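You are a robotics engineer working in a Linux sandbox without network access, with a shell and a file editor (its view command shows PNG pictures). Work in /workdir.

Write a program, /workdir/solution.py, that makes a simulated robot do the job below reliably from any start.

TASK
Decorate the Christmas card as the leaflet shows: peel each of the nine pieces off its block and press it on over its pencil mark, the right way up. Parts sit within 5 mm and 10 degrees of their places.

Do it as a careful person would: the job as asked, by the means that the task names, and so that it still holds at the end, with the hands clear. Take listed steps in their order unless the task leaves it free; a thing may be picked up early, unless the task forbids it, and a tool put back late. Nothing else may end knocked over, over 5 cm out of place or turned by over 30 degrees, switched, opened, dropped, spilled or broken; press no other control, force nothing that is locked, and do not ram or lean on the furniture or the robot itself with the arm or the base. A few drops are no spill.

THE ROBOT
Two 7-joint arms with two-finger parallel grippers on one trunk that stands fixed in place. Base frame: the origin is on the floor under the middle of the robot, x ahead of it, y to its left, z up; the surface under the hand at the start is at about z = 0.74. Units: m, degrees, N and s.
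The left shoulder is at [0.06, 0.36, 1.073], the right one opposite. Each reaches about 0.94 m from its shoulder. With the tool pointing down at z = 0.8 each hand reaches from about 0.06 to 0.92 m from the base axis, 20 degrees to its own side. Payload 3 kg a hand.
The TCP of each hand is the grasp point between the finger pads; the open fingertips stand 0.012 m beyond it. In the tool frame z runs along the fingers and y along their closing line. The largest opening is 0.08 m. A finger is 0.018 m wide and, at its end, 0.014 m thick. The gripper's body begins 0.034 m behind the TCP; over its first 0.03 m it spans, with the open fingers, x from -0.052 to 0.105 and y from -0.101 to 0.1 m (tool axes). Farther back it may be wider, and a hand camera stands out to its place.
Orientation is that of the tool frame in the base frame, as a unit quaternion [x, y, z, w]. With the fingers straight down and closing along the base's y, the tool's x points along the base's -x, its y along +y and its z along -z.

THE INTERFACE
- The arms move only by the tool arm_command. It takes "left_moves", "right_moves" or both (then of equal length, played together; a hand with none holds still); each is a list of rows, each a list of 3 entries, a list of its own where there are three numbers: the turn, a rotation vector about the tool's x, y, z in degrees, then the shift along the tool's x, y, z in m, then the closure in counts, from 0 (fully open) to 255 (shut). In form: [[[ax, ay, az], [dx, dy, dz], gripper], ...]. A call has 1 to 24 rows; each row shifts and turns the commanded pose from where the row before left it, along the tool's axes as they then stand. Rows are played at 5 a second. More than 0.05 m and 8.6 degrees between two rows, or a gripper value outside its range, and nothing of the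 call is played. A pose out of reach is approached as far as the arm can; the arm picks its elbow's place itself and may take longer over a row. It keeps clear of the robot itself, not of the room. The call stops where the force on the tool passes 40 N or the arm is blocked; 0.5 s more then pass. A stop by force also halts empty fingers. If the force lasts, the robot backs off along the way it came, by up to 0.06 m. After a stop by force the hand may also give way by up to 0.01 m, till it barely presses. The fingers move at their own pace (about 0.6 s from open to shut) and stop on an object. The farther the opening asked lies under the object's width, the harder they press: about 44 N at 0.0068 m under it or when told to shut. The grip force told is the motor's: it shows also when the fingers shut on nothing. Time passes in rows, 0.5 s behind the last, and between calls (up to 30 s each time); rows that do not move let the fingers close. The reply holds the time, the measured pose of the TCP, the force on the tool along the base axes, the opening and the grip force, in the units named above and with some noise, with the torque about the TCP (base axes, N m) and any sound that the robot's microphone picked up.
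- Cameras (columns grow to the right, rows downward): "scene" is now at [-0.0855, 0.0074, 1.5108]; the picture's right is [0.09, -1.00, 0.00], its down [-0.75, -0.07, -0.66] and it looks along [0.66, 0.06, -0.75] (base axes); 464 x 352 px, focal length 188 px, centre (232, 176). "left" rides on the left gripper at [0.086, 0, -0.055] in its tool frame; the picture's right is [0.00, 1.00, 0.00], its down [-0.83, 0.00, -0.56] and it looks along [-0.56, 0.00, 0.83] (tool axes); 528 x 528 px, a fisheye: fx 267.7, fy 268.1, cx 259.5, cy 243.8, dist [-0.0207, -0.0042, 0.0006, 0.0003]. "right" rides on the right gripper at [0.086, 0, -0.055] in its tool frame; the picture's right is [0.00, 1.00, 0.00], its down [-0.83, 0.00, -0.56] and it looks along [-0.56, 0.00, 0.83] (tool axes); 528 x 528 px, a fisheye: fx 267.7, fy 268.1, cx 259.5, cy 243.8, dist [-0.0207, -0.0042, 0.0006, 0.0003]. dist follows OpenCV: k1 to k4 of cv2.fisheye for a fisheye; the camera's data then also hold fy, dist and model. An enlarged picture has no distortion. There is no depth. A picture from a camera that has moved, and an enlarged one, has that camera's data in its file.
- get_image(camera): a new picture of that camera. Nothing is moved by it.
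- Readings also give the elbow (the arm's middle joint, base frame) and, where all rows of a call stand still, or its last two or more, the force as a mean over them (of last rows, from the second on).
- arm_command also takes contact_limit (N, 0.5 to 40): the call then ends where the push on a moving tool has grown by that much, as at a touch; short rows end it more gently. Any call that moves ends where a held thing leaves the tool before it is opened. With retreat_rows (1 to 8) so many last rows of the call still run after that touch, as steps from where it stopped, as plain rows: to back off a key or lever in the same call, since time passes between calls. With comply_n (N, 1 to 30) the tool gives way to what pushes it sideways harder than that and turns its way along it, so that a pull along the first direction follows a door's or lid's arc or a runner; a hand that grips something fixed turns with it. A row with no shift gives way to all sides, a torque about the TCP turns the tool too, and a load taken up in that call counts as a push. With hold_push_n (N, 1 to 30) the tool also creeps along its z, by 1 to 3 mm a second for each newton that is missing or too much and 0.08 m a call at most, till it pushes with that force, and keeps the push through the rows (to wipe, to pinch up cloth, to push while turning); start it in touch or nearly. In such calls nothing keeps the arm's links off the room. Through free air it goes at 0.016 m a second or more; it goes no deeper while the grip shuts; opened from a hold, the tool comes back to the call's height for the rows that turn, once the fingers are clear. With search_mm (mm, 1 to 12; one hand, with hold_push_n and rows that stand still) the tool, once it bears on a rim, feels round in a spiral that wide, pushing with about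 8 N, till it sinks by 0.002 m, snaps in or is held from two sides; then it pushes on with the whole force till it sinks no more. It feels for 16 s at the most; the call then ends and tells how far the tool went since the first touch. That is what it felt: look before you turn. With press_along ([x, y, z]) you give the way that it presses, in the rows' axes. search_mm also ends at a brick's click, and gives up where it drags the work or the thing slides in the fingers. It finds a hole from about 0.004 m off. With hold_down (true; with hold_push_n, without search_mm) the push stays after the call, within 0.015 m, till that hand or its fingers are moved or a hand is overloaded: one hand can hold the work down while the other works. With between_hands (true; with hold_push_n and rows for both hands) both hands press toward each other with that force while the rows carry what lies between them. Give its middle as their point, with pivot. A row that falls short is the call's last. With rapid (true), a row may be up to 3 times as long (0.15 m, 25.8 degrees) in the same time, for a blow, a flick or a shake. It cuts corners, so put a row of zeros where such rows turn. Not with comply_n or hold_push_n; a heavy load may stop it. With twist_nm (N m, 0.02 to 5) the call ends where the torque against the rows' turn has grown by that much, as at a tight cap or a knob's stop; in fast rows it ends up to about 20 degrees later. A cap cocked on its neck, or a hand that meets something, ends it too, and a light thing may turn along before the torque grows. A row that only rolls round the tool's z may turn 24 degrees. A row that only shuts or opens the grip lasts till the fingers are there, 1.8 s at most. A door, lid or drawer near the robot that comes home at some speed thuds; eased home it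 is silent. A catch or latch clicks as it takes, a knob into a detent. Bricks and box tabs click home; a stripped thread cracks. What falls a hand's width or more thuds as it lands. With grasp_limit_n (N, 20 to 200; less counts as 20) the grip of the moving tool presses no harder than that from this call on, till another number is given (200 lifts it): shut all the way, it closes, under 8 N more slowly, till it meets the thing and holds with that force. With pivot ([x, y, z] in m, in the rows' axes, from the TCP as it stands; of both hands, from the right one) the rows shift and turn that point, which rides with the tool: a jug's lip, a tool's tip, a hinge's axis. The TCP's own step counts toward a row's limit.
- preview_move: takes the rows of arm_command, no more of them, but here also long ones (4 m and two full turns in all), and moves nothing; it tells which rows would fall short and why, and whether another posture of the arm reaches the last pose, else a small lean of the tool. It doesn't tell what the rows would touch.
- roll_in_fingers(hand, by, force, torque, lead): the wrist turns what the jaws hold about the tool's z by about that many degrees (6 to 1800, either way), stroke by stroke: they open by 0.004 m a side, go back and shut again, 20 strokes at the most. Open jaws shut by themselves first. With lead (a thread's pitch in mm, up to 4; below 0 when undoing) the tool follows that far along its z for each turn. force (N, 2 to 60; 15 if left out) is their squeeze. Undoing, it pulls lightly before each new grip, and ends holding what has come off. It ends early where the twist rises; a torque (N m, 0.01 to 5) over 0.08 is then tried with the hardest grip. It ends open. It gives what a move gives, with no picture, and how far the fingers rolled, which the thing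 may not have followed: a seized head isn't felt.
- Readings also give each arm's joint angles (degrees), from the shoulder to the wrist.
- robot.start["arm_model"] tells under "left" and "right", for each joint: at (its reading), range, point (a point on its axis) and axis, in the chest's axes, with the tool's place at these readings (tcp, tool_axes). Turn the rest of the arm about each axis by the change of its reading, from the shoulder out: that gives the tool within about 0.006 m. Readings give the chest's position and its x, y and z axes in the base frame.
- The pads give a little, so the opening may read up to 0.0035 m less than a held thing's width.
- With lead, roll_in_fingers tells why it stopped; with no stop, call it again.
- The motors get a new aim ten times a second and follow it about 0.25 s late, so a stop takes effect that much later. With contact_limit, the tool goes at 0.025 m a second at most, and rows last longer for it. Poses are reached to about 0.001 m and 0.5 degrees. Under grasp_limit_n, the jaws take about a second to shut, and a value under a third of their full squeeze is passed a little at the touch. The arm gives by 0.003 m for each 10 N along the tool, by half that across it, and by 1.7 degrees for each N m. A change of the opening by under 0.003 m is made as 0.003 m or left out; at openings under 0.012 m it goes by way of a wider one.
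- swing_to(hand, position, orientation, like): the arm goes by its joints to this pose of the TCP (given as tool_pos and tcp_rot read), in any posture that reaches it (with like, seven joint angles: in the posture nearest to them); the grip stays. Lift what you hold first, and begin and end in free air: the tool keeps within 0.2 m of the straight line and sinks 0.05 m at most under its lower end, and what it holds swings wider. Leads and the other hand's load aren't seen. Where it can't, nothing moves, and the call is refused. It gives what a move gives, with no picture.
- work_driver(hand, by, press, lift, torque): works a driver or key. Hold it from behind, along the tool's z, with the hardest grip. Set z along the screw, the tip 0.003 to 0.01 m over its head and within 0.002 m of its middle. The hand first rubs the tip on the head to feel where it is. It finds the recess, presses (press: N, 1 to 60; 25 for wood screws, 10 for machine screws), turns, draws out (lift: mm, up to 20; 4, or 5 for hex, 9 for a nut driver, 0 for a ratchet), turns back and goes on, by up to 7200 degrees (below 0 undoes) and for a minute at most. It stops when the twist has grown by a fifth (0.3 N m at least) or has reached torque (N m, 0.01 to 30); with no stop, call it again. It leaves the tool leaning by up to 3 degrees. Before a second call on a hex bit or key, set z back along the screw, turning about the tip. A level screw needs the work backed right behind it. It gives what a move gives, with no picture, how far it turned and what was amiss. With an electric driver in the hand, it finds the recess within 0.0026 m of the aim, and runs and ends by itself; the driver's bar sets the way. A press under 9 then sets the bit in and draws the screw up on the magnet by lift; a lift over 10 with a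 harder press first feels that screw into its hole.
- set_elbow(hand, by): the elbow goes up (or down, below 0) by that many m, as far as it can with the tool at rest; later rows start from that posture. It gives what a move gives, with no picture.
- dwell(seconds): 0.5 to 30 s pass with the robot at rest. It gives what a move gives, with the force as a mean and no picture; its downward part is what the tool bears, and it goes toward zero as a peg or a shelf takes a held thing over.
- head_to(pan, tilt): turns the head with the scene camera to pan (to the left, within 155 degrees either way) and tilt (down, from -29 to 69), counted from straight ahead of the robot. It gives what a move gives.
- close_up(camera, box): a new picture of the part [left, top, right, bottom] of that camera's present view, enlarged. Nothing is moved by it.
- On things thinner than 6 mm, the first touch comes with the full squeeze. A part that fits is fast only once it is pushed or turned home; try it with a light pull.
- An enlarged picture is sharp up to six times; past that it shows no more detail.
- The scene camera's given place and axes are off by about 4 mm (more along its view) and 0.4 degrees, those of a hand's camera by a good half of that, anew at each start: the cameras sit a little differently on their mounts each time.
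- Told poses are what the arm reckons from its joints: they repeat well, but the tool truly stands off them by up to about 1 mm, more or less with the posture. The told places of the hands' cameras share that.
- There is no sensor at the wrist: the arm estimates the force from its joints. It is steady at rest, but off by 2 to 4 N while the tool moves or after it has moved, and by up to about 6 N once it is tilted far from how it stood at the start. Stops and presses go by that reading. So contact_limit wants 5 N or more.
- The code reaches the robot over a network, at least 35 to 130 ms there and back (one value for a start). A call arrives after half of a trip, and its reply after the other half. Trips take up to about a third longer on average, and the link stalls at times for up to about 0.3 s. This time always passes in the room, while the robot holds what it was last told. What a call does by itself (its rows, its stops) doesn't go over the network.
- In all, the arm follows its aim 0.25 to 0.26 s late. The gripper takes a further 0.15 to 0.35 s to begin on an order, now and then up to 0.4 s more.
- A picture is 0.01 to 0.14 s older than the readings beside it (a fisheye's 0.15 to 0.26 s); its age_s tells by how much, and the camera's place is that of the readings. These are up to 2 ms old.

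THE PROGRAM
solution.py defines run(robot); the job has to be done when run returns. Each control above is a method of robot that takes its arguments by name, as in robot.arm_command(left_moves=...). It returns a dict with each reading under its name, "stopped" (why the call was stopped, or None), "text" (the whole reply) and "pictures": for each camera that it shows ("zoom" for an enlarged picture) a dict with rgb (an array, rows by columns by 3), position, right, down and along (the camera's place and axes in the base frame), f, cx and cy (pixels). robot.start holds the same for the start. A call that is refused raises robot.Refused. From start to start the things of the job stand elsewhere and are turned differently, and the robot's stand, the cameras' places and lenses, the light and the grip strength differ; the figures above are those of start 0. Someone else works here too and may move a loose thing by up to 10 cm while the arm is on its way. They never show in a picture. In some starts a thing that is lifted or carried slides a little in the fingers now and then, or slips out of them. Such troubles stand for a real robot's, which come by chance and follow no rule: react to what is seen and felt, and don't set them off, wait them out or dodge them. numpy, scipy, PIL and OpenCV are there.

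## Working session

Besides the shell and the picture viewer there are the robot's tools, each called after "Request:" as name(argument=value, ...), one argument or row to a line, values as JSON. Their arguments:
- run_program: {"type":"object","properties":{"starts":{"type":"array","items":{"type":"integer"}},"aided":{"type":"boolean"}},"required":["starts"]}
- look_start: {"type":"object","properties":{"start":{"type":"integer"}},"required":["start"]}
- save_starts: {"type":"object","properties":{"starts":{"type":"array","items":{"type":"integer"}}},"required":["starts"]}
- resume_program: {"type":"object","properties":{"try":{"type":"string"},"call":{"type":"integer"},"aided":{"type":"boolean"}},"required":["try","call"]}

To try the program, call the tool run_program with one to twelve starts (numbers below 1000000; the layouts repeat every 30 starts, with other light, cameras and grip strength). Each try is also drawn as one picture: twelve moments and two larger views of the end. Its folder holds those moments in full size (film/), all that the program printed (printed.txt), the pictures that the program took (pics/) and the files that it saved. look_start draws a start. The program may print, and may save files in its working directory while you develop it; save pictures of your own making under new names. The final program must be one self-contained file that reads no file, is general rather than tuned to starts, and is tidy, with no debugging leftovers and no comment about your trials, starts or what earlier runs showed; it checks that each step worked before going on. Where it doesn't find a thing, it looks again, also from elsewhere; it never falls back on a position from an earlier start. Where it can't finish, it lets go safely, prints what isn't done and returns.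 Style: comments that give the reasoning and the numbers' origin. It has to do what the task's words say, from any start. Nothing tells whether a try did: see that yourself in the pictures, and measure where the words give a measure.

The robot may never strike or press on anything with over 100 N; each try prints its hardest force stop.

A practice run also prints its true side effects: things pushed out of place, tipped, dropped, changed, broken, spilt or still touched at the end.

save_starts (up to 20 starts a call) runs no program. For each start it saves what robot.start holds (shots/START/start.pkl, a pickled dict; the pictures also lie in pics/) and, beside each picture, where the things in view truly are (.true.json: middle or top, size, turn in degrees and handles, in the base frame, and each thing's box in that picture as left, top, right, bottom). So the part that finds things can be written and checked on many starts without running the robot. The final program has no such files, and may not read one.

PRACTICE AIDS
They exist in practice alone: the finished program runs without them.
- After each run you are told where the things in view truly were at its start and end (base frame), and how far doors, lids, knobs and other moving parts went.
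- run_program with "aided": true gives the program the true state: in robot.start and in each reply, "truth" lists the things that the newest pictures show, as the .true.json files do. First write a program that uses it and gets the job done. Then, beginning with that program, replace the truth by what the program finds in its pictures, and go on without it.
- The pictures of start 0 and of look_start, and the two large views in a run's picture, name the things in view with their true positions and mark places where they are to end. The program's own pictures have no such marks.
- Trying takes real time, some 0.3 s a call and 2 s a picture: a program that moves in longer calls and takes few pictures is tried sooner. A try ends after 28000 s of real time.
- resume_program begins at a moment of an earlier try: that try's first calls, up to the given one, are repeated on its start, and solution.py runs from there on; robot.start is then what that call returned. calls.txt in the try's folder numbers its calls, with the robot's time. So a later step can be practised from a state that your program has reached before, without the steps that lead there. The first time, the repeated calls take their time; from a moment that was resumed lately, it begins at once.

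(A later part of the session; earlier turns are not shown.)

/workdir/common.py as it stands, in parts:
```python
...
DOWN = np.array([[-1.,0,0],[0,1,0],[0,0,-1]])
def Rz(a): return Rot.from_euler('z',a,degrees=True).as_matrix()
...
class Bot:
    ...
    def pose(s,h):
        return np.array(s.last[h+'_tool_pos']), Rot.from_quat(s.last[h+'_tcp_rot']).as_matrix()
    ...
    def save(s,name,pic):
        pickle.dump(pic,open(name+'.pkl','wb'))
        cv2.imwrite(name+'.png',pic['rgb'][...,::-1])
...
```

Request:
run_program(
  starts=[0],
  aided=true,
)

```text
start 0: the program ran to its end; ended at 54 s after 52 calls; force stops 0; side effects: none; picture: runs/007_start0/film.png
truly, at the start (base frame, m): fir twig middle [0.64, 0.225, 0.761], turned -90.0 degrees; holly garland middle [0.515, -0.175, 0.761], turned -90.0 degrees; large pine cone middle [0.67, 0.155, 0.761], turned -110.0 degrees; small pine cone middle [0.58, 0.155, 0.761], turned -65.0 degrees; greeting strip middle [0.58, -0.175, 0.761], turned -84.0 degrees; wired ribbon bow middle [0.51, 0.19, 0.764], turned -100.0 degrees; red jewel middle [0.655, -0.175, 0.762], turned -90.0 degrees; gold jewel middle [0.655, -0.13, 0.762], turned -90.0 degrees; red jewel middle [0.655, -0.22, 0.762], turned -90.0 degrees; card blank middle [0.61, 0.01, 0.76], turned -90.0 degrees; teal project board middle [0.6, 0.01, 0.751], turned -90.0 degrees; leaflet middle [0.904, 0.024, 0.873], turned -78.0 degrees
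truly, at the end (base frame, m): fir twig middle [0.64, 0.049, 0.763], turned -90.0 degrees; holly garland middle [0.515, -0.175, 0.761], turned -90.0 degrees; large pine cone middle [0.67, 0.155, 0.761], turned -110.0 degrees; small pine cone middle [0.58, 0.155, 0.761], turned -65.0 degrees; greeting strip middle [0.58, -0.175, 0.761], turned -84.0 degrees; wired ribbon bow middle [0.51, 0.19, 0.764], turned -100.0 degrees; red jewel middle [0.655, -0.175, 0.762], turned -90.0 degrees; gold jewel middle [0.655, -0.13, 0.762], turned -90.0 degrees; red jewel middle [0.655, -0.22, 0.762], turned -90.0 degrees; card blank middle [0.61, 0.01, 0.76], turned -90.0 degrees; teal project board middle [0.6, 0.01, 0.751], turned -90.0 degrees; leaflet middle [0.904, 0.024, 0.873], turned -78.0 degrees
  0.7901] rot err [-0.11  0.   -0.11] F [-0.9, -0.8, 1.4] w 0.0265 20.8 None []
left go [0.635 0.05  0.778] -> [0.6348 0.0488 0.7792] rot err [ 0.   -0.11  0.  ] F [-0.1, -0.9, 1.2] w 0.0265 21.4 None []
   truth [('fir twig', [0.64, 0.049, 0.767], -90.0, 0, [0.765, 0.769])]
touch          t=43.5 [0.6346, 0.049, 0.7747] [0.0, 1.0, 0.0, 0.0] F [-0.1, -0.9, 2.0] T [-0.05, -0.01, 0.15] w 0.0265 21.4 stopped in row 7 (left hand): the force on the tool changed by as much as was asked; the commanded pose now lies on the row's line, as far along as the tool got ["left joints allow a turn about the tool's z of: [270.0, -120.0]", "stopped in row 7 (left hand): the force on the tool changed by as much as was asked; the commanded pose now lies on the row's line, as far along as the tool got"]
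   truth [('fir twig', [0.64, 0.049, 0.763], -90.0, 0, [0.761, 0.764])]
push1          t=44.9 [0.6347, 0.049, 0.7747] [0.0, 1.0, 0.0, 0.0] F [-0.6, -0.5, 4.3] T [-0.05, 0.0, 0.17] w 0.0265 20.7 None ["left joints allow a turn about the tool's z of: [270.0, -120.0]"]
push1          t=46.1 [0.6347, 0.049, 0.7747] [0.0, 1.0, 0.0, 0.0] F [-1.5, 0.0, 6.5] T [-0.04, 0.03, 0.16] w 0.0265 21.4 None ["left joints allow a turn about the tool's z of: [270.0, -120.0]"]
push1          t=47.3 [0.6347, 0.049, 0.7747] [0.0, 1.0, 0.0, 0.0] F [-2.4, 0.5, 8.5] T [-0.04, 0.04, 0.15] w 0.0265 21.2 None ["left joints allow a turn about the tool's z of: [270.0, -120.0]"]
   truth [('fir twig', [0.64, 0.049, 0.763], -90.0, 0, [0.761, 0.764])]
up1            t=48.7 [0.6347, 0.049, 0.7747] [0.0, 1.0, 0.0, 0.0] F [-1.6, -0.1, 6.6] T [-0.04, 0.03, 0.16] w 0.0265 21.7 None ["left joints allow a turn about the tool's z of: [270.0, -120.0]"]
up1            t=50.0 [0.6347, 0.049, 0.7747] [0.0, 1.0, 0.0, 0.0] F [-0.6, -0.5, 4.6] T [-0.04, 0.0, 0.16] w 0.0265 21.5 None ["left joints allow a turn about the tool's z of: [270.0, -120.0]"]
up1            t=51.2 [0.6346, 0.049, 0.7747] [0.0, 1.0, 0.0, 0.0] F [-0.3, -0.9, 2.2] T [-0.05, 0.0, 0.18] w 0.0265 21.6 None ["left joints allow a turn about the tool's z of: [270.0, -120.0]"]
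open           t=52.6 [0.6346, 0.0492, 0.7747] [0.0, 1.0, -0.005, 0.0] F [0.3, -0.2, 1.4] T [-0.08, 0.05, 0.17] w 0.0335 0.1 None ["left joints allow a turn about the tool's z of: [270.0, -120.0]"]
left go [0.635 0.05  0.82 ] -> [0.6346 0.0496 0.82  ] rot err [-0.57 -0.11  0.  ] F [0.4, -0.6, 1.2] w 0.0335 0.1 None []
   truth [('fir twig', [0.64, 0.049, 0.763], -90.0, 0, [0.761, 0.765])]
```

```bash
cd /workdir; sed -e 's/\["left joints allow[^"]*"\]*//' runs/007_start0/printed.txt | cut -c1-220 | head -42; python3 -c "
import cv2,numpy as np
d='runs/007_start0/'
ims=[cv2.resize(cv2.imread(d+f'{n}.png'),(480,480))[::-1,::-1] for n in ['a0z','a1z','a2','a3','a5','a6']]
cv2.imwrite('v/a.png',np.vstack([np.hstack(ims[:3]),np.hstack(ims[3:])]))"
```

```text
left go [0.55 0.24 0.8 ] -> [0.5505 0.2399 0.8001] rot err [0. 0. 0.] F [-1.9, -1.7, 0.3] w 0.04 0.1 None []
still          t=2.8 [0.5503, 0.2401, 0.8] [0.0, 1.0, 0.0, 0.0] F [-2.0, -1.6, -0.2] T [0.08, -0.14, 0.12] w 0.04 0.1 None 
still          t=3.9 [0.5503, 0.2401, 0.8] [0.0, 1.0, 0.0, 0.0] F [-1.9, -1.6, -0.2] T [0.06, -0.15, 0.12] w 0.04 0.1 None 
still          t=4.9 [0.5503, 0.2401, 0.8] [0.0, 1.0, 0.0, 0.0] F [-1.9, -1.6, -0.2] T [0.07, -0.13, 0.12] w 0.04 0.0 None 
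left go [0.55  0.24  0.765] -> [0.5496 0.2403 0.7651] rot err [0. 0. 0.] F [-1.9, -0.5, 1.0] w 0.04 0.1 None []
touch          t=7.5 [0.5489, 0.2402, 0.7624] [0.0, 1.0, 0.0, 0.0] F [-3.3, -0.5, 2.4] T [0.03, -0.43, 0.23] w 0.04 0.1 stopped in row 5 (left hand): the force on the tool changed by as much as was asked; the commanded p
still          t=8.5 [0.549, 0.2402, 0.7624] [0.0, 1.0, 0.0, 0.0] F [-3.3, -0.5, 2.4] T [0.03, -0.43, 0.23] w 0.04 0.1 None 
still          t=9.5 [0.549, 0.2402, 0.7624] [0.0, 1.0, 0.0, 0.0] F [-3.3, -0.5, 2.4] T [0.04, -0.42, 0.24] w 0.04 0.0 None 
push1          t=10.7 [0.549, 0.2401, 0.7624] [0.0, 1.0, 0.0, 0.0] F [-4.1, -0.4, 5.0] T [0.03, -0.4, 0.24] w 0.04 0.1 None 
push1          t=12.0 [0.549, 0.2401, 0.7624] [0.0, 1.0, 0.0, 0.0] F [-4.9, 0.0, 7.5] T [0.03, -0.39, 0.22] w 0.04 0.1 None 
push1          t=13.2 [0.549, 0.2401, 0.7624] [0.0, 1.0, 0.0, 0.0] F [-5.8, 0.3, 10.0] T [0.04, -0.37, 0.22] w 0.04 0.1 None 
up1            t=14.4 [0.549, 0.2401, 0.7624] [0.0, 1.0, 0.0, 0.0] F [-4.9, -0.1, 7.4] T [0.03, -0.39, 0.24] w 0.04 0.1 None 
up1            t=15.6 [0.5491, 0.2401, 0.7624] [0.0, 1.0, 0.0, 0.0] F [-4.0, -0.3, 5.1] T [0.03, -0.41, 0.23] w 0.04 0.0 None 
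up1            t=16.8 [0.549, 0.2402, 0.7624] [0.0, 1.0, 0.0, 0.0] F [-3.3, -0.5, 2.4] T [0.04, -0.43, 0.25] w 0.04 0.1 None 
up1            t=18.1 [0.5492, 0.24, 0.7635] [0.0, 1.0, 0.0, 0.0] F [-2.2, -0.8, 1.3] T [0.08, -0.33, 0.2] w 0.04 0.0 None 
up1            t=19.3 [0.5492, 0.24, 0.7644] [0.0, 1.0, 0.0, 0.0] F [-1.4, -1.9, -0.5] T [0.19, -0.21, 0.21] w 0.04 0.0 None 
up1            t=20.5 [0.5493, 0.2401, 0.7655] [0.0, 1.0, 0.0, 0.0] F [-0.9, -1.5, -1.1] T [0.17, -0.19, 0.15] w 0.04 0.0 None 
left go [0.55 0.24 0.8 ] -> [0.5505 0.2396 0.7998] rot err [ 0.   -0.11  0.  ] F [-0.1, -0.9, 0.2] w 0.04 0.0 None []
left go [0.635 0.225 0.8  ] -> [0.6356 0.2255 0.7998] rot err [-0.11  0.23  0.  ] F [0.2, 0.4, 0.5] w 0.04 0.0 None []
left go [0.635 0.225 0.78 ] -> [0.6349 0.2244 0.7797] rot err [0. 0. 0.] F [-0.3, 1.0, 1.8] w 0.04 0.2 None []
left go [0.635 0.225 0.772] -> [0.6344 0.2255 0.7729] rot err [0. 0. 0.] F [-1.2, 0.0, 1.9] w 0.04 0.1 None []
   truth [('fir twig', [0.64, 0.225, 0.761], -90.0, 0, [0.759, 0.763])]
grip           t=26.6 [0.6343, 0.2254, 0.7728] [0.0, 1.0, 0.0, 0.0] F [-1.7, -0.2, 2.2] T [-0.01, -0.22, -0.03] w 0.0265 20.8 None 
still          t=27.9 [0.6343, 0.2254, 0.7728] [0.0, 1.0, 0.0, 0.0] F [-1.6, -0.2, 2.2] T [-0.01, -0.22, -0.04] w 0.0265 21.5 None 
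   truth [('fir twig', [0.64, 0.225, 0.761], -90.0, 0, [0.759, 0.763])]
up             t=29.4 [0.6343, 0.2254, 0.7728] [0.0, 1.0, 0.0, 0.0] F [-1.7, -0.2, 2.2] T [-0.02, -0.23, -0.02] w 0.0265 21.2 None 
up             t=30.7 [0.6343, 0.2254, 0.7739] [0.0, 1.0, 0.0, 0.0] F [-1.2, 0.6, 0.9] T [-0.1, -0.21, -0.05] w 0.0265 21.4 None 
up             t=31.9 [0.6344, 0.2255, 0.7749] [0.0, 1.0, 0.0, 0.0] F [-1.6, 0.4, 0.8] T [-0.08, -0.25, -0.06] w 0.0265 21.4 None 
up             t=33.1 [0.6344, 0.2255, 0.7749] [0.0, 1.0, 0.0, 0.0] F [-1.6, 0.4, 0.9] T [-0.08, -0.25, -0.07] w 0.0265 21.1 None 
up             t=34.3 [0.6343, 0.2255, 0.7758] [0.0, 1.0, 0.0, 0.0] F [-0.8, 1.0, 1.1] T [-0.1, -0.12, -0.1] w 0.0265 20.6 None 
up             t=35.6 [0.6341, 0.2254, 0.7767] [0.0, 1.0, 0.0, 0.0] F [-2.0, 0.4, 1.2] T [-0.05, -0.22, -0.14] w 0.0265 21.5 None 
up             t=36.8 [0.6344, 0.2257, 0.7778] [0.0, 1.0, 0.0, 0.0] F [-1.1, -0.2, 1.0] T [-0.02, -0.13, -0.1] w 0.0265 20.7 None 
up             t=38.0 [0.6344, 0.2257, 0.7777] [0.0, 1.0, 0.0, 0.0] F [-1.1, -0.2, 1.0] T [-0.05, -0.13, -0.09] w 0.0265 21.6 None 
   truth [('fir twig', [0.64, 0.226, 0.766], -90.0, 0, [0.764, 0.768])]
left go [0.635 0.225 0.79 ] -> [0.6354 0.2245 0.7906] rot err [0. 0. 0.] F [-0.3, 0.6, -0.2] w 0.0265 21.4 None []
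left go [0.635 0.05  0.79 ] -> [0.6351 0.051  0.7901] rot err [-0.11  0.   -0.11] F [-0.9, -0.8, 1.4] w 0.0265 20.8 None []
left go [0.635 0.05  0.778] -> [0.6348 0.0488 0.7792] rot err [ 0.   -0.11  0.  ] F [-0.1, -0.9, 1.2] w 0.0265 21.4 None []
   truth [('fir twig', [0.64, 0.049, 0.767], -90.0, 0, [0.765, 0.769])]
touch          t=43.5 [0.6346, 0.049, 0.7747] [0.0, 1.0, 0.0, 0.0] F [-0.1, -0.9, 2.0] T [-0.05, -0.01, 0.15] w 0.0265 21.4 stopped in row 7 (left hand): the force on the tool changed by as much as was asked; the command
   truth [('fir twig', [0.64, 0.049, 0.763], -90.0, 0, [0.761, 0.764])]
push1          t=44.9 [0.6347, 0.049, 0.7747] [0.0, 1.0, 0.0, 0.0] F [-0.6, -0.5, 4.3] T [-0.05, 0.0, 0.17] w 0.0265 20.7 None 
push1          t=46.1 [0.6347, 0.049, 0.7747] [0.0, 1.0, 0.0, 0.0] F [-1.5, 0.0, 6.5] T [-0.04, 0.03, 0.16] w 0.0265 21.4 None 
```

View /workdir/v/a.png

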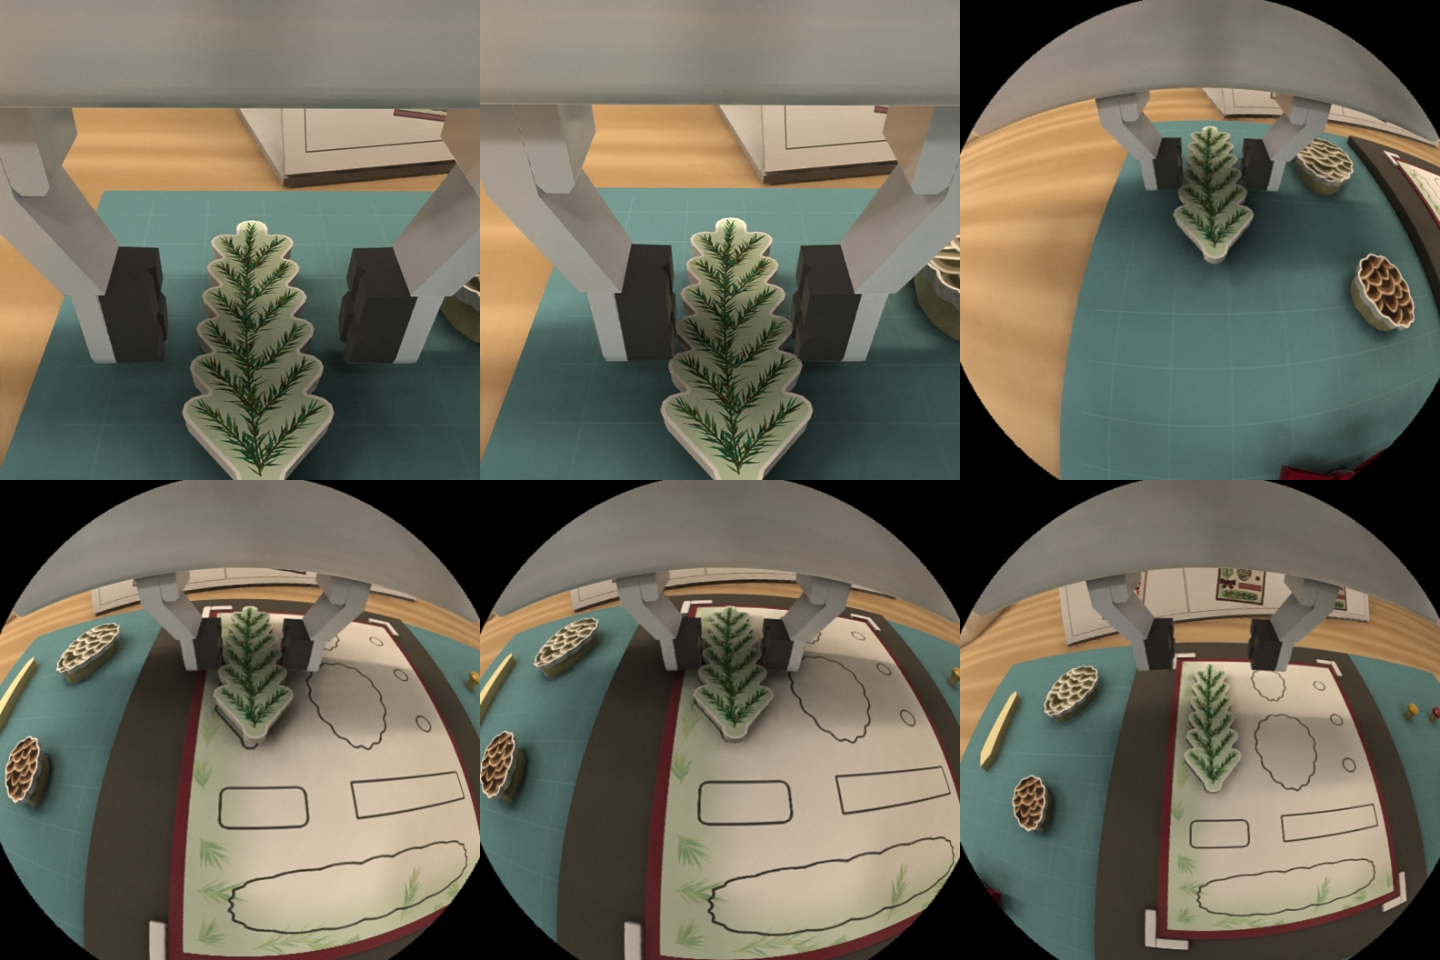

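```bash
cd /workdir; cat > exp.py <<'E'
def cnt(w): return int(np.clip(round(255*(1-w/0.08)),0,255))
class Arm:
    def __init__(s,b,h):
        s.b=b;s.h=h;s.p,s.R=b.pose(h);s.g=0
    def show(s,tag):
        r=s.b.last;h=s.h
        print(f"{tag:10s} t={r['clock']:.1f}",r[h+'_tool_pos'],'F',r[h+'_force'],'T',r[h+'_ft_torque'],'w',r[h+'_grip_width'],r[h+'_finger_force'],'j7',r[h+'_joint angles'][6],(r['stopped'] or '')[:50],[l for l in r['text'].split('\n') if not l.startswith(('clock','left','right','chest','head','stopped'))])
    def go(s,p,R=None,g=None,tag=None,hold=0,step=0.04,**kw):
        p=np.array(p,float); R=s.R if R is None else R
        s.g=s.g if g is None else g
        rows=s.b.rows(s.h,p,R,s.g,step,8,1,(s.p,s.R))+[[[0,0,0],[0,0,0],s.g]]*hold
        s.p,s.R=p,R
        for i in range(0,len(rows),24):
            s.b.last=s.b.r.arm_command(**{s.h+'_moves':rows[i:i+24]},**kw)
            if s.b.last['stopped']:
                s.p=np.array([p[0],p[1],s.b.pose(s.h)[0][2]]); break
        if tag: s.show(tag)
    def dz(s,d,**kw): s.go(s.p+[0,0,d],**kw)
    def truth(s,names,tag):
        r=s.b.r.get_image(camera=s.h); s.b.save(tag,r['pictures'][s.h])
        print('   truth',[(t['name'],t['centre'],t['yaw'],t['tilt'],t['foot_top_z']) for t in r['truth'] if t['name'] in names])
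        return r['pictures'][s.h]
E
cat > body.py <<'E'
def run(robot):
    b=Bot(robot); a=Arm(b,'left')
    N=['fir twig','card blank']
    a.go([0.635,0.225,0.80],DOWN,cnt(0.04))
    a.go([0.635,0.225,0.772],step=0.01,tag='at')
    a.go(a.p,g=255,hold=2,grasp_limit_n=20,tag='grip')
    a.dz(0.02,step=0.004,tag='up')
    a.go([0.635,0.05,0.79])
    for push in [0,0.001,0.002,0.004,0.007]:
        a.go([0.635,0.05,0.779])
        a.dz(-0.01,step=0.001,contact_limit=5,tag='touch')
        a.dz(-push,hold=5,tag='push')
        a.dz(push,hold=2,tag='rel')
        for i in range(3): a.dz(0.0015,hold=2,tag='pull')
        a.truth(N,f'pull{push}')
    a.dz(0.01,step=0.001,tag='pull')
    a.truth(N,f'pullend')
E
cat common.py exp.py body.py > solution.py
```

```text
(no output)
```

Request:
run_program(
  starts=[0],
  aided=true,
)

```text
start 0: the program ran to its end; ended at 62 s after 47 calls; force stops 0; side effects: xc bough is still touched; picture: runs/008_start0/film.png
truly, at the start (base frame, m): fir twig middle [0.64, 0.225, 0.761], turned -90.0 degrees; holly garland middle [0.515, -0.175, 0.761], turned -90.0 degrees; large pine cone middle [0.67, 0.155, 0.761], turned -110.0 degrees; small pine cone middle [0.58, 0.155, 0.761], turned -65.0 degrees; greeting strip middle [0.58, -0.175, 0.761], turned -84.0 degrees; wired ribbon bow middle [0.51, 0.19, 0.764], turned -100.0 degrees; red jewel middle [0.655, -0.175, 0.762], turned -90.0 degrees; gold jewel middle [0.655, -0.13, 0.762], turned -90.0 degrees; red jewel middle [0.655, -0.22, 0.762], turned -90.0 degrees; card blank middle [0.61, 0.01, 0.76], turned -90.0 degrees; teal project board middle [0.6, 0.01, 0.751], turned -90.0 degrees; leaflet middle [0.904, 0.024, 0.873], turned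 -78.0 degrees
truly, at the end (base frame, m): fir twig middle [0.64, 0.05, 0.777], turned -90.0 degrees; holly garland middle [0.515, -0.175, 0.761], turned -90.0 degrees; large pine cone middle [0.67, 0.155, 0.761], turned -110.0 degrees; small pine cone middle [0.58, 0.155, 0.761], turned -65.0 degrees; greeting strip middle [0.58, -0.175, 0.761], turned -84.0 degrees; wired ribbon bow middle [0.51, 0.19, 0.764], turned -100.0 degrees; red jewel middle [0.655, -0.175, 0.762], turned -90.0 degrees; gold jewel middle [0.655, -0.13, 0.762], turned -90.0 degrees; red jewel middle [0.655, -0.22, 0.762], turned -90.0 degrees; card blank middle [0.61, 0.01, 0.76], turned -90.0 degrees; teal project board middle [0.6, 0.01, 0.751], turned -90.0 degrees; leaflet middle [0.904, 0.024, 0.873], turned -78.0 degrees
  []
rel        t=35.4 [0.635, 0.0502, 0.774] F [-1.7, -0.5, 1.6] T [0.22, -0.15, 0.05] w 0.0265 20.9 j7 31.2  []
pull       t=36.6 [0.6351, 0.0501, 0.7754] F [-1.7, -1.0, 1.4] T [0.2, -0.14, 0.06] w 0.0265 20.9 j7 31.2  []
pull       t=37.8 [0.6352, 0.0499, 0.7768] F [-2.3, -1.4, 2.2] T [0.24, -0.2, 0.06] w 0.0265 21.4 j7 31.2  []
pull       t=39.1 [0.6351, 0.05, 0.7782] F [-1.4, -1.0, 1.0] T [0.15, -0.11, 0.04] w 0.0265 21.1 j7 31.2  []
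   truth [('fir twig', [0.64, 0.05, 0.767], -90.0, 0, [0.765, 0.769]), ('card blank', [0.61, 0.01, 0.76], -90.0, 0, [0.759, 0.761])]
touch      t=42.5 [0.6348, 0.0501, 0.774] F [-0.7, -1.3, 1.5] T [0.11, -0.05, 0.15] w 0.0265 20.8 j7 31.2 stopped in row 9 (left hand): the force on the too []
push       t=44.3 [0.6348, 0.05, 0.7739] F [-4.1, 0.7, 9.6] T [0.15, 0.05, 0.16] w 0.0265 20.8 j7 31.2  []
rel        t=45.5 [0.6348, 0.0501, 0.774] F [-0.7, -1.2, 1.6] T [0.1, -0.04, 0.16] w 0.0265 21.4 j7 31.2  []
pull       t=46.7 [0.6349, 0.0502, 0.7749] F [0.0, -0.4, 0.1] T [0.04, 0.01, 0.15] w 0.0265 21.7 j7 31.2  []
pull       t=48.0 [0.6348, 0.0503, 0.7769] F [0.1, -0.3, -0.2] T [0.07, 0.04, 0.09] w 0.0265 21.3 j7 31.2  []
pull       t=49.2 [0.6346, 0.0502, 0.7778] F [-1.2, -0.5, 1.0] T [0.1, -0.09, 0.09] w 0.0265 21.2 j7 31.2  []
   truth [('fir twig', [0.64, 0.05, 0.767], -90.0, 0, [0.765, 0.768]), ('card blank', [0.61, 0.01, 0.76], -90.0, 0, [0.759, 0.761])]
touch      t=52.5 [0.6356, 0.0502, 0.7741] F [-0.2, -0.3, 1.9] T [0.08, 0.04, 0.13] w 0.0265 21.3 j7 31.1 stopped in row 8 (left hand): the force on the too []
push       t=54.3 [0.6358, 0.0502, 0.7737] F [-5.2, 2.5, 15.1] T [0.12, 0.21, 0.14] w 0.0265 21.2 j7 31.1  []
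rel        t=55.6 [0.6347, 0.0503, 0.7736] F [-0.8, -0.4, 2.0] T [0.04, -0.04, 0.15] w 0.0265 21.2 j7 31.2  []
pull       t=56.8 [0.635, 0.0502, 0.7751] F [-0.5, 0.0, 0.9] T [0.01, -0.08, 0.1] w 0.0265 20.8 j7 31.2  []
pull       t=58.0 [0.6348, 0.0503, 0.7771] F [-0.9, 0.6, 0.1] T [-0.09, -0.15, 0.07] w 0.0265 20.7 j7 31.1  []
pull       t=59.3 [0.6353, 0.0502, 0.778] F [-1.2, 0.9, 0.4] T [-0.2, -0.16, 0.03] w 0.0265 21.6 j7 31.1  []
   truth [('fir twig', [0.64, 0.05, 0.767], -90.0, 0, [0.765, 0.769]), ('card blank', [0.61, 0.01, 0.76], -90.0, 0, [0.759, 0.761])]
pull       t=62.3 [0.6349, 0.0497, 0.7881] F [0.0, -0.6, -1.3] T [0.07, -0.01, 0.13] w 0.0265 20.9 j7 31.1  []
   truth [('fir twig', [0.64, 0.05, 0.777], -90.0, 0, [0.776, 0.779]), ('card blank', [0.61, 0.01, 0.76], -90.0, 0, [0.759, 0.761])]
```

```bash
cd /workdir; cat $(ls -d runs/* | tail -1)/printed.txt | cut -c1-200
```

```text
at         t=3.0 [0.6345, 0.2252, 0.772] F [-0.9, -0.1, 1.7] T [0.0, -0.13, 0.13] w 0.04 0.1 j7 15.7  []
grip       t=5.3 [0.6345, 0.225, 0.7722] F [-1.1, -0.5, 1.9] T [0.01, -0.16, 0.13] w 0.0265 20.8 j7 15.7  []
up         t=7.1 [0.6354, 0.2252, 0.7914] F [-3.8, 0.4, 0.5] T [-0.01, -0.3, 0.15] w 0.0265 21.1 j7 15.6  []
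touch      t=12.1 [0.6353, 0.0497, 0.7741] F [-1.3, 1.2, 0.9] T [-0.01, -0.13, 0.24] w 0.0265 21.6 j7 31.2 stopped in row 10 (left hand): the force on the to []
push       t=13.9 [0.6354, 0.0497, 0.7741] F [-1.4, 1.2, 0.8] T [-0.01, -0.13, 0.24] w 0.0265 21.1 j7 31.2  []
rel        t=15.1 [0.6354, 0.0497, 0.7741] F [-1.4, 1.2, 0.7] T [-0.01, -0.12, 0.25] w 0.0265 21.5 j7 31.2  []
pull       t=16.4 [0.6355, 0.0496, 0.775] F [-1.1, 0.3, 0.5] T [0.11, -0.18, 0.22] w 0.0265 21.7 j7 31.2  []
pull       t=17.6 [0.6357, 0.0496, 0.7763] F [-1.3, -0.9, -0.5] T [0.25, -0.2, 0.2] w 0.0265 20.7 j7 31.2  []
pull       t=18.8 [0.6353, 0.0496, 0.779] F [0.9, -1.6, -0.6] T [0.3, -0.04, 0.29] w 0.0265 21.5 j7 31.2  []
   truth [('fir twig', [0.641, 0.05, 0.767], -90.0, 0, [0.766, 0.769]), ('card blank', [0.61, 0.01, 0.76], -90.0, 0, [0.759, 0.761])]
touch      t=22.2 [0.6356, 0.0497, 0.7739] F [-0.7, -1.8, -0.4] T [0.24, -0.16, 0.18] w 0.0265 21.0 j7 31.2 stopped in row 9 (left hand): the force on the too []
push       t=24.0 [0.6356, 0.0497, 0.7739] F [-1.3, -1.4, 1.6] T [0.25, -0.16, 0.18] w 0.0265 20.9 j7 31.2  []
rel        t=25.2 [0.6356, 0.0497, 0.7739] F [-0.8, -1.8, -0.6] T [0.24, -0.17, 0.19] w 0.0265 20.8 j7 31.2  []
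pull       t=26.5 [0.6355, 0.0497, 0.775] F [-0.7, -1.3, -0.9] T [0.26, -0.16, 0.14] w 0.0265 21.3 j7 31.2  []
pull       t=27.7 [0.6356, 0.0499, 0.7764] F [-0.5, -0.3, -2.0] T [0.14, -0.18, 0.13] w 0.0265 21.0 j7 31.2  []
pull       t=28.9 [0.6353, 0.05, 0.7779] F [-0.3, -0.7, -0.5] T [0.22, -0.16, 0.1] w 0.0265 20.4 j7 31.2  []
   truth [('fir twig', [0.641, 0.05, 0.766], -90.0, 0, [0.765, 0.768]), ('card blank', [0.61, 0.01, 0.76], -90.0, 0, [0.759, 0.761])]
touch      t=32.4 [0.635, 0.0502, 0.774] F [-1.6, -0.6, 1.5] T [0.22, -0.15, 0.05] w 0.0265 21.0 j7 31.2 stopped in row 9 (left hand): the force on the too []
push       t=34.2 [0.635, 0.0501, 0.774] F [-3.2, 0.4, 5.5] T [0.23, -0.12, 0.04] w 0.0265 21.4 j7 31.2  []
rel        t=35.4 [0.635, 0.0502, 0.774] F [-1.7, -0.5, 1.6] T [0.22, -0.15, 0.05] w 0.0265 20.9 j7 31.2  []
pull       t=36.6 [0.6351, 0.0501, 0.7754] F [-1.7, -1.0, 1.4] T [0.2, -0.14, 0.06] w 0.0265 20.9 j7 31.2  []
pull       t=37.8 [0.6352, 0.0499, 0.7768] F [-2.3, -1.4, 2.2] T [0.24, -0.2, 0.06] w 0.0265 21.4 j7 31.2  []
pull       t=39.1 [0.6351, 0.05, 0.7782] F [-1.4, -1.0, 1.0] T [0.15, -0.11, 0.04] w 0.0265 21.1 j7 31.2  []
   truth [('fir twig', [0.64, 0.05, 0.767], -90.0, 0, [0.765, 0.769]), ('card blank', [0.61, 0.01, 0.76], -90.0, 0, [0.759, 0.761])]
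touch      t=42.5 [0.6348, 0.0501, 0.774] F [-0.7, -1.3, 1.5] T [0.11, -0.05, 0.15] w 0.0265 20.8 j7 31.2 stopped in row 9 (left hand): the force on the too []
push       t=44.3 [0.6348, 0.05, 0.7739] F [-4.1, 0.7, 9.6] T [0.15, 0.05, 0.16] w 0.0265 20.8 j7 31.2  []
rel        t=45.5 [0.6348, 0.0501, 0.774] F [-0.7, -1.2, 1.6] T [0.1, -0.04, 0.16] w 0.0265 21.4 j7 31.2  []
pull       t=46.7 [0.6349, 0.0502, 0.7749] F [0.0, -0.4, 0.1] T [0.04, 0.01, 0.15] w 0.0265 21.7 j7 31.2  []
pull       t=48.0 [0.6348, 0.0503, 0.7769] F [0.1, -0.3, -0.2] T [0.07, 0.04, 0.09] w 0.0265 21.3 j7 31.2  []
pull       t=49.2 [0.6346, 0.0502, 0.7778] F [-1.2, -0.5, 1.0] T [0.1, -0.09, 0.09] w 0.0265 21.2 j7 31.2  []
   truth [('fir twig', [0.64, 0.05, 0.767], -90.0, 0, [0.765, 0.768]), ('card blank', [0.61, 0.01, 0.76], -90.0, 0, [0.759, 0.761])]
touch      t=52.5 [0.6356, 0.0502, 0.7741] F [-0.2, -0.3, 1.9] T [0.08, 0.04, 0.13] w 0.0265 21.3 j7 31.1 stopped in row 8 (left hand): the force on the too []
push       t=54.3 [0.6358, 0.0502, 0.7737] F [-5.2, 2.5, 15.1] T [0.12, 0.21, 0.14] w 0.0265 21.2 j7 31.1  []
rel        t=55.6 [0.6347, 0.0503, 0.7736] F [-0.8, -0.4, 2.0] T [0.04, -0.04, 0.15] w 0.0265 21.2 j7 31.2  []
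pull       t=56.8 [0.635, 0.0502, 0.7751] F [-0.5, 0.0, 0.9] T [0.01, -0.08, 0.1] w 0.0265 20.8 j7 31.2  []
pull       t=58.0 [0.6348, 0.0503, 0.7771] F [-0.9, 0.6, 0.1] T [-0.09, -0.15, 0.07] w 0.0265 20.7 j7 31.1  []
pull       t=59.3 [0.6353, 0.0502, 0.778] F [-1.2, 0.9, 0.4] T [-0.2, -0.16, 0.03] w 0.0265 21.6 j7 31.1  []
   truth [('fir twig', [0.64, 0.05, 0.767], -90.0, 0, [0.765, 0.769]), ('card blank', [0.61, 0.01, 0.76], -90.0, 0, [0.759, 0.761])]
pull       t=62.3 [0.6349, 0.0497, 0.7881] F [0.0, -0.6, -1.3] T [0.07, -0.01, 0.13] w 0.0265 20.9 j7 31.1  []
   truth [('fir twig', [0.64, 0.05, 0.777], -90.0, 0, [0.776, 0.779]), ('card blank', [0.61, 0.01, 0.76], -90.0, 0, [0.759, 0.761])]
```

```bash
cd /workdir; cat > body.py <<'E'
def probe(a,N,tag,n=7):
    p0=a.p.copy()
    for i in range(n):
        a.go(a.p+[0,0.0015,0],hold=2,tag='side %.4f'%(a.p[1]+0.0015))
    a.truth(N,tag)
    a.go(p0)
def run(robot):
    b=Bot(robot); a=Arm(b,'left')
    N=['fir twig','card blank']
    a.go([0.635,0.225,0.80],DOWN,cnt(0.04))
    a.go([0.635,0.225,0.772],step=0.01,tag='at')
    a.go(a.p,g=255,hold=2,grasp_limit_n=20,tag='grip')
    a.dz(0.02,step=0.004,tag='up')
    a.go([0.635,0.04,0.79])
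    a.go([0.635,0.04,0.779])
    a.dz(-0.01,step=0.001,contact_limit=5,tag='touch')
    a.dz(-0.005,hold=8,tag='push')
    a.dz(0.005,hold=2,tag='rel')
    a.go(a.p,g=cnt(0.033),hold=3,tag='open')
    a.truth(N,'p0')
    probe(a,N,'p1')
    p=a.p.copy()
    a.dz(0.015,step=0.005)
    t=[t for t in robot.get_image(camera='left')['truth'] if t['name']==N[0]][0]['centre']
    a.go([t[0],t[1],0.79],g=255,hold=3)
    a.go([t[0],t[1],0.781])
    a.dz(-0.01,step=0.001,contact_limit=5,tag='touch')
    a.dz(-0.005,hold=8,tag='push')
    a.dz(0.015,step=0.005,tag='rel')
    a.go([t[0]-0.005,t[1],0.79],g=cnt(0.033),hold=3)
    a.go([t[0]-0.005,t[1],p[2]],step=0.004)
    a.truth(N,'p2')
    probe(a,N,'p3')
    a.dz(0.03)
E
cat common.py exp.py body.py > solution.py
```

```text
(no output)
```

Request:
run_program(
  starts=[0],
  aided=true,
)

```text
start 0: the program ran to its end; ended at 51 s after 40 calls; force stops 0; side effects: none; picture: runs/009_start0/film.png
truly, at the start (base frame, m): fir twig middle [0.64, 0.225, 0.761], turned -90.0 degrees; holly garland middle [0.515, -0.175, 0.761], turned -90.0 degrees; large pine cone middle [0.67, 0.155, 0.761], turned -110.0 degrees; small pine cone middle [0.58, 0.155, 0.761], turned -65.0 degrees; greeting strip middle [0.58, -0.175, 0.761], turned -84.0 degrees; wired ribbon bow middle [0.51, 0.19, 0.764], turned -100.0 degrees; red jewel middle [0.655, -0.175, 0.762], turned -90.0 degrees; gold jewel middle [0.655, -0.13, 0.762], turned -90.0 degrees; red jewel middle [0.655, -0.22, 0.762], turned -90.0 degrees; card blank middle [0.61, 0.01, 0.76], turned -90.0 degrees; teal project board middle [0.6, 0.01, 0.751], turned -90.0 degrees; leaflet middle [0.904, 0.024, 0.873], turned -78.0 degrees
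truly, at the end (base frame, m): fir twig middle [0.642, 0.044, 0.763], turned -89.0 degrees; holly garland middle [0.515, -0.175, 0.761], turned -90.0 degrees; large pine cone middle [0.67, 0.155, 0.761], turned -110.0 degrees; small pine cone middle [0.58, 0.155, 0.761], turned -65.0 degrees; greeting strip middle [0.58, -0.175, 0.761], turned -84.0 degrees; wired ribbon bow middle [0.51, 0.19, 0.764], turned -100.0 degrees; red jewel middle [0.655, -0.175, 0.762], turned -90.0 degrees; gold jewel middle [0.655, -0.13, 0.762], turned -90.0 degrees; card blank middle [0.61, 0.011, 0.76], turned -90.0 degrees; teal project board middle [0.6, 0.01, 0.751], turned -90.0 degrees; leaflet middle [0.904, 0.024, 0.873], turned -78.0 degrees
.3, 0.5, 0.7] T [0.07, -0.06, 0.24] w 0.0325 0.1 j7 32.0  []
   truth [('fir twig', [0.64, 0.04, 0.763], -90.0, 0, [0.761, 0.764]), ('card blank', [0.61, 0.01, 0.76], -90.0, 0, [0.759, 0.761])]
side 0.0415 t=18.7 [0.6351, 0.041, 0.7739] F [-0.2, 0.1, 1.3] T [0.09, 0.02, 0.28] w 0.0325 0.1 j7 31.9  []
side 0.0430 t=19.9 [0.6346, 0.043, 0.7741] F [0.6, 0.1, 2.0] T [0.06, 0.06, 0.24] w 0.0325 0.1 j7 31.8  []
side 0.0445 t=21.2 [0.6351, 0.0446, 0.7742] F [-0.2, -0.9, 2.8] T [0.14, -0.06, 0.18] w 0.0325 0.0 j7 31.6  []
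side 0.0460 t=22.4 [0.635, 0.0454, 0.774] F [-0.2, -1.7, 1.8] T [0.19, -0.04, 0.17] w 0.0325 0.1 j7 31.6  []
side 0.0475 t=23.6 [0.6351, 0.0476, 0.7741] F [-0.2, 0.7, 0.9] T [-0.03, -0.04, 0.08] w 0.0325 0.1 j7 31.4  []
side 0.0490 t=24.9 [0.6351, 0.0485, 0.7741] F [-0.2, -0.2, 0.2] T [0.04, -0.05, 0.03] w 0.0325 0.1 j7 31.3  []
side 0.0505 t=26.1 [0.6348, 0.0503, 0.774] F [-0.7, -2.0, 1.3] T [0.18, -0.12, 0.08] w 0.0325 0.1 j7 31.2  []
   truth [('fir twig', [0.641, 0.047, 0.763], -93.0, 0, [0.761, 0.764]), ('card blank', [0.61, 0.01, 0.76], -90.0, 0, [0.759, 0.761])]
touch      t=33.4 [0.6415, 0.0422, 0.7769] F [-1.8, -0.9, 0.8] T [0.14, -0.25, 0.14] w 0.0 34.2 j7 31.5 stopped in row 9 (left hand): the force on the too []
push       t=35.8 [0.6416, 0.0422, 0.7768] F [-5.9, 1.4, 10.5] T [0.18, -0.19, 0.16] w 0.0 34.6 j7 31.5  []
rel        t=37.2 [0.6415, 0.0421, 0.7867] F [-1.3, -0.2, 0.2] T [0.0, -0.16, 0.22] w 0.0 33.5 j7 31.4  []
   truth [('fir twig', [0.641, 0.042, 0.763], -89.0, 0, [0.761, 0.765]), ('card blank', [0.61, 0.01, 0.76], -90.0, 0, [0.759, 0.761])]
side 0.0435 t=41.4 [0.6365, 0.0439, 0.7745] F [-0.6, -1.1, 1.8] T [0.2, -0.14, 0.25] w 0.033 0.1 j7 31.6  []
side 0.0450 t=42.7 [0.6362, 0.045, 0.7744] F [-0.8, -1.6, 1.0] T [0.27, -0.14, 0.27] w 0.033 0.0 j7 31.5  []
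side 0.0465 t=43.9 [0.6361, 0.046, 0.7744] F [-0.7, -1.3, 0.5] T [0.23, -0.12, 0.3] w 0.033 0.1 j7 31.4  []
side 0.0480 t=45.2 [0.636, 0.0481, 0.7743] F [-0.1, -0.8, 1.0] T [0.21, -0.05, 0.36] w 0.033 0.1 j7 31.3  []
side 0.0495 t=46.4 [0.6363, 0.0496, 0.7741] F [0.8, 0.2, -0.9] T [0.02, 0.04, 0.26] w 0.033 0.1 j7 31.1  []
side 0.0510 t=47.6 [0.6364, 0.0511, 0.7741] F [0.7, -0.1, -0.4] T [0.11, 0.04, 0.22] w 0.033 0.1 j7 31.0  []
side 0.0525 t=48.9 [0.6361, 0.0518, 0.7741] F [0.9, 0.2, -1.2] T [0.06, 0.06, 0.23] w 0.033 0.1 j7 31.0  []
   truth [('fir twig', [0.642, 0.049, 0.763], -93.0, 0, [0.761, 0.764]), ('card blank', [0.61, 0.011, 0.76], -90.0, 0, [0.759, 0.761])]
```

```bash
cd /workdir; cat $(ls -d runs/* | tail -1)/printed.txt | cut -c1-160 | head -20
```

```text
at         t=3.0 [0.6345, 0.2252, 0.772] F [-0.9, -0.1, 1.7] T [0.0, -0.13, 0.13] w 0.04 0.1 j7 15.7  []
grip       t=5.3 [0.6345, 0.225, 0.7722] F [-1.1, -0.5, 1.9] T [0.01, -0.16, 0.13] w 0.0265 20.8 j7 15.7  []
up         t=7.1 [0.6354, 0.2252, 0.7914] F [-3.8, 0.4, 0.5] T [-0.01, -0.3, 0.15] w 0.0265 21.1 j7 15.6  []
touch      t=12.1 [0.6351, 0.0398, 0.7742] F [-1.4, 0.5, 0.8] T [0.08, -0.07, 0.24] w 0.0265 21.6 j7 32.0 stopped in row 10 (left hand): the force on the to []
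push       t=14.5 [0.6351, 0.0397, 0.7741] F [-5.5, 3.0, 10.8] T [0.13, 0.05, 0.24] w 0.0265 21.1 j7 32.0  []
rel        t=15.7 [0.6351, 0.0397, 0.7742] F [-1.2, 0.5, 1.0] T [0.09, -0.05, 0.23] w 0.0265 21.5 j7 32.0  []
open       t=17.3 [0.6351, 0.0397, 0.7742] F [-1.3, 0.5, 0.7] T [0.07, -0.06, 0.24] w 0.0325 0.1 j7 32.0  []
   truth [('fir twig', [0.64, 0.04, 0.763], -90.0, 0, [0.761, 0.764]), ('card blank', [0.61, 0.01, 0.76], -90.0, 0, [0.759, 0.761])]
side 0.0415 t=18.7 [0.6351, 0.041, 0.7739] F [-0.2, 0.1, 1.3] T [0.09, 0.02, 0.28] w 0.0325 0.1 j7 31.9  []
side 0.0430 t=19.9 [0.6346, 0.043, 0.7741] F [0.6, 0.1, 2.0] T [0.06, 0.06, 0.24] w 0.0325 0.1 j7 31.8  []
side 0.0445 t=21.2 [0.6351, 0.0446, 0.7742] F [-0.2, -0.9, 2.8] T [0.14, -0.06, 0.18] w 0.0325 0.0 j7 31.6  []
side 0.0460 t=22.4 [0.635, 0.0454, 0.774] F [-0.2, -1.7, 1.8] T [0.19, -0.04, 0.17] w 0.0325 0.1 j7 31.6  []
side 0.0475 t=23.6 [0.6351, 0.0476, 0.7741] F [-0.2, 0.7, 0.9] T [-0.03, -0.04, 0.08] w 0.0325 0.1 j7 31.4  []
side 0.0490 t=24.9 [0.6351, 0.0485, 0.7741] F [-0.2, -0.2, 0.2] T [0.04, -0.05, 0.03] w 0.0325 0.1 j7 31.3  []
side 0.0505 t=26.1 [0.6348, 0.0503, 0.774] F [-0.7, -2.0, 1.3] T [0.18, -0.12, 0.08] w 0.0325 0.1 j7 31.2  []
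   truth [('fir twig', [0.641, 0.047, 0.763], -93.0, 0, [0.761, 0.764]), ('card blank', [0.61, 0.01, 0.76], -90.0, 0, [0.759, 0.761])]
touch      t=33.4 [0.6415, 0.0422, 0.7769] F [-1.8, -0.9, 0.8] T [0.14, -0.25, 0.14] w 0.0 34.2 j7 31.5 stopped in row 9 (left hand): the force on the too []
push       t=35.8 [0.6416, 0.0422, 0.7768] F [-5.9, 1.4, 10.5] T [0.18, -0.19, 0.16] w 0.0 34.6 j7 31.5  []
rel        t=37.2 [0.6415, 0.0421, 0.7867] F [-1.3, -0.2, 0.2] T [0.0, -0.16, 0.22] w 0.0 33.5 j7 31.4  []
   truth [('fir twig', [0.641, 0.042, 0.763], -89.0, 0, [0.761, 0.765]), ('card blank', [0.61, 0.01, 0.76], -90.0, 0, [0.759, 0.761])]
```

```bash
cd /workdir; cat > body.py <<'E'
# name, hand, mark, hand yaw relative to the piece, width, grip offset (up,left), tip above the bottom
PCS=[('fir twig','left',(30,40),0,26.5,(-5,0),0.8),
('holly garland','right',(-68,0),90,24,(0,0),0.8),
('large pine cone','left',(8,-4),-90,54,(0,0),0.8),
('small pine cone','left',(61,-2),0,27,(0,0),0.8),
('greeting strip','right',(-37,-24),0,62,(0,0),0.8),
('wired ribbon bow','left',(-38,36),0,40,(0,0),5),
('red jewel','right',(62,-42),90,12,(0,0),0.6),
('gold jewel','right',(30,-45),90,12,(0,0),0.6),
('red jewel','right',(-4,-43),90,12,(0,0),0.6)]
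def run(robot):
    b=Bot(robot); A={h:Arm(b,h) for h in ('left','right')}
    T={}
    def upd(tr):
        for n in set(t['name'] for t in tr): T[n]=[t for t in tr if t['name']==n]
    def look(a,tag):
        r=robot.get_image(camera=a.h); upd(r['truth']); b.save(tag,r['pictures'][a.h])
    upd(robot.start['truth'])
    def card(): return np.array(T['card blank'][0]['centre'])
    def park(a):
        s=1 if a.h=='left' else -1
        a.go([a.p[0],a.p[1],max(a.p[2],0.85)])
        a.go([card()[0]-0.05,card()[1]+s*0.33,0.92],DOWN)
    for a in A.values(): park(a)
    look(A['left'],'l');look(A['right'],'r')
    prev=None
    for k,(n,h,m,dy,w,off,tip) in enumerate(PCS):
        a=A[h]
        if prev and prev is not a: park(prev)
        prev=a
        def cur(c=None):
            if c is not None: return min(T[n],key=lambda t:np.linalg.norm(np.array(t['centre'][:2])-c[:2]))
            return max(T[n],key=lambda t:np.linalg.norm(np.array(t['centre'][:2])-card()[:2]))
        for it in range(2):
            t=cur(); yaw=t['yaw']+90; R=Rz(yaw+dy)@DOWN
            P=np.array(t['centre'])+Rz(yaw)@np.array([off[0],off[1],0])/1000
            a.go([a.p[0],a.p[1],max(a.p[2],0.81)])
            a.go([P[0],P[1],0.81],R,cnt(w/1000+0.014))
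            if it==0: look(a,f'{k}_above')
            if np.allclose(cur()['centre'],t['centre'],atol=0.0015): break
        print('==',n,t['centre'],t['yaw'])
        a.go([P[0],P[1],0.768],step=0.015)
        a.dz(-0.012,step=0.002,contact_limit=6,tag='board')
        zb=b.pose(h)[0][2]
        a.go([P[0],P[1],zb+0.009+tip/1000],hold=1,tag='at')
        a.go(a.p,g=255,hold=2,grasp_limit_n=20,tag='grip')
        a.dz(0.018,step=0.004,tag='up')
        look(a,f'{k}_up'); t=cur(a.p); print('   ',t['centre'],t['yaw'],t['tilt'],t['foot_top_z'])
        Q=card()+np.array([m[0]+off[0],m[1]+off[1],0])/1000
        a.go([Q[0],Q[1],a.p[2]],Rz(dy)@DOWN,step=0.025)
        a.go([Q[0],Q[1],zb+0.011+tip/1000+0.007],hold=1,tag='hover')
        look(a,f'{k}_hover'); t=cur(a.p); print('   ',t['centre'],t['yaw'],t['tilt'],t['foot_top_z'])
        a.dz(-0.012,step=0.0015,contact_limit=6,tag='touch')
        wid=b.last[h+'_grip_width']
        a.dz(-0.005,hold=6,tag='push')
        a.dz(0.0055,hold=1)
        a.go(a.p,g=cnt(wid+0.004),hold=2,tag='open')
        a.dz(0.04,step=0.008)
        look(a,f'{k}_after'); t=cur(a.p); print('    RESULT',n,np.round((np.array(t['centre'])-card())*1000-[m[0],m[1],0]),t['yaw'],t['tilt'],t['foot_top_z'],card())
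    park(prev)
E
cat common.py exp.py body.py > solution.py
```

```text
(no output)
```

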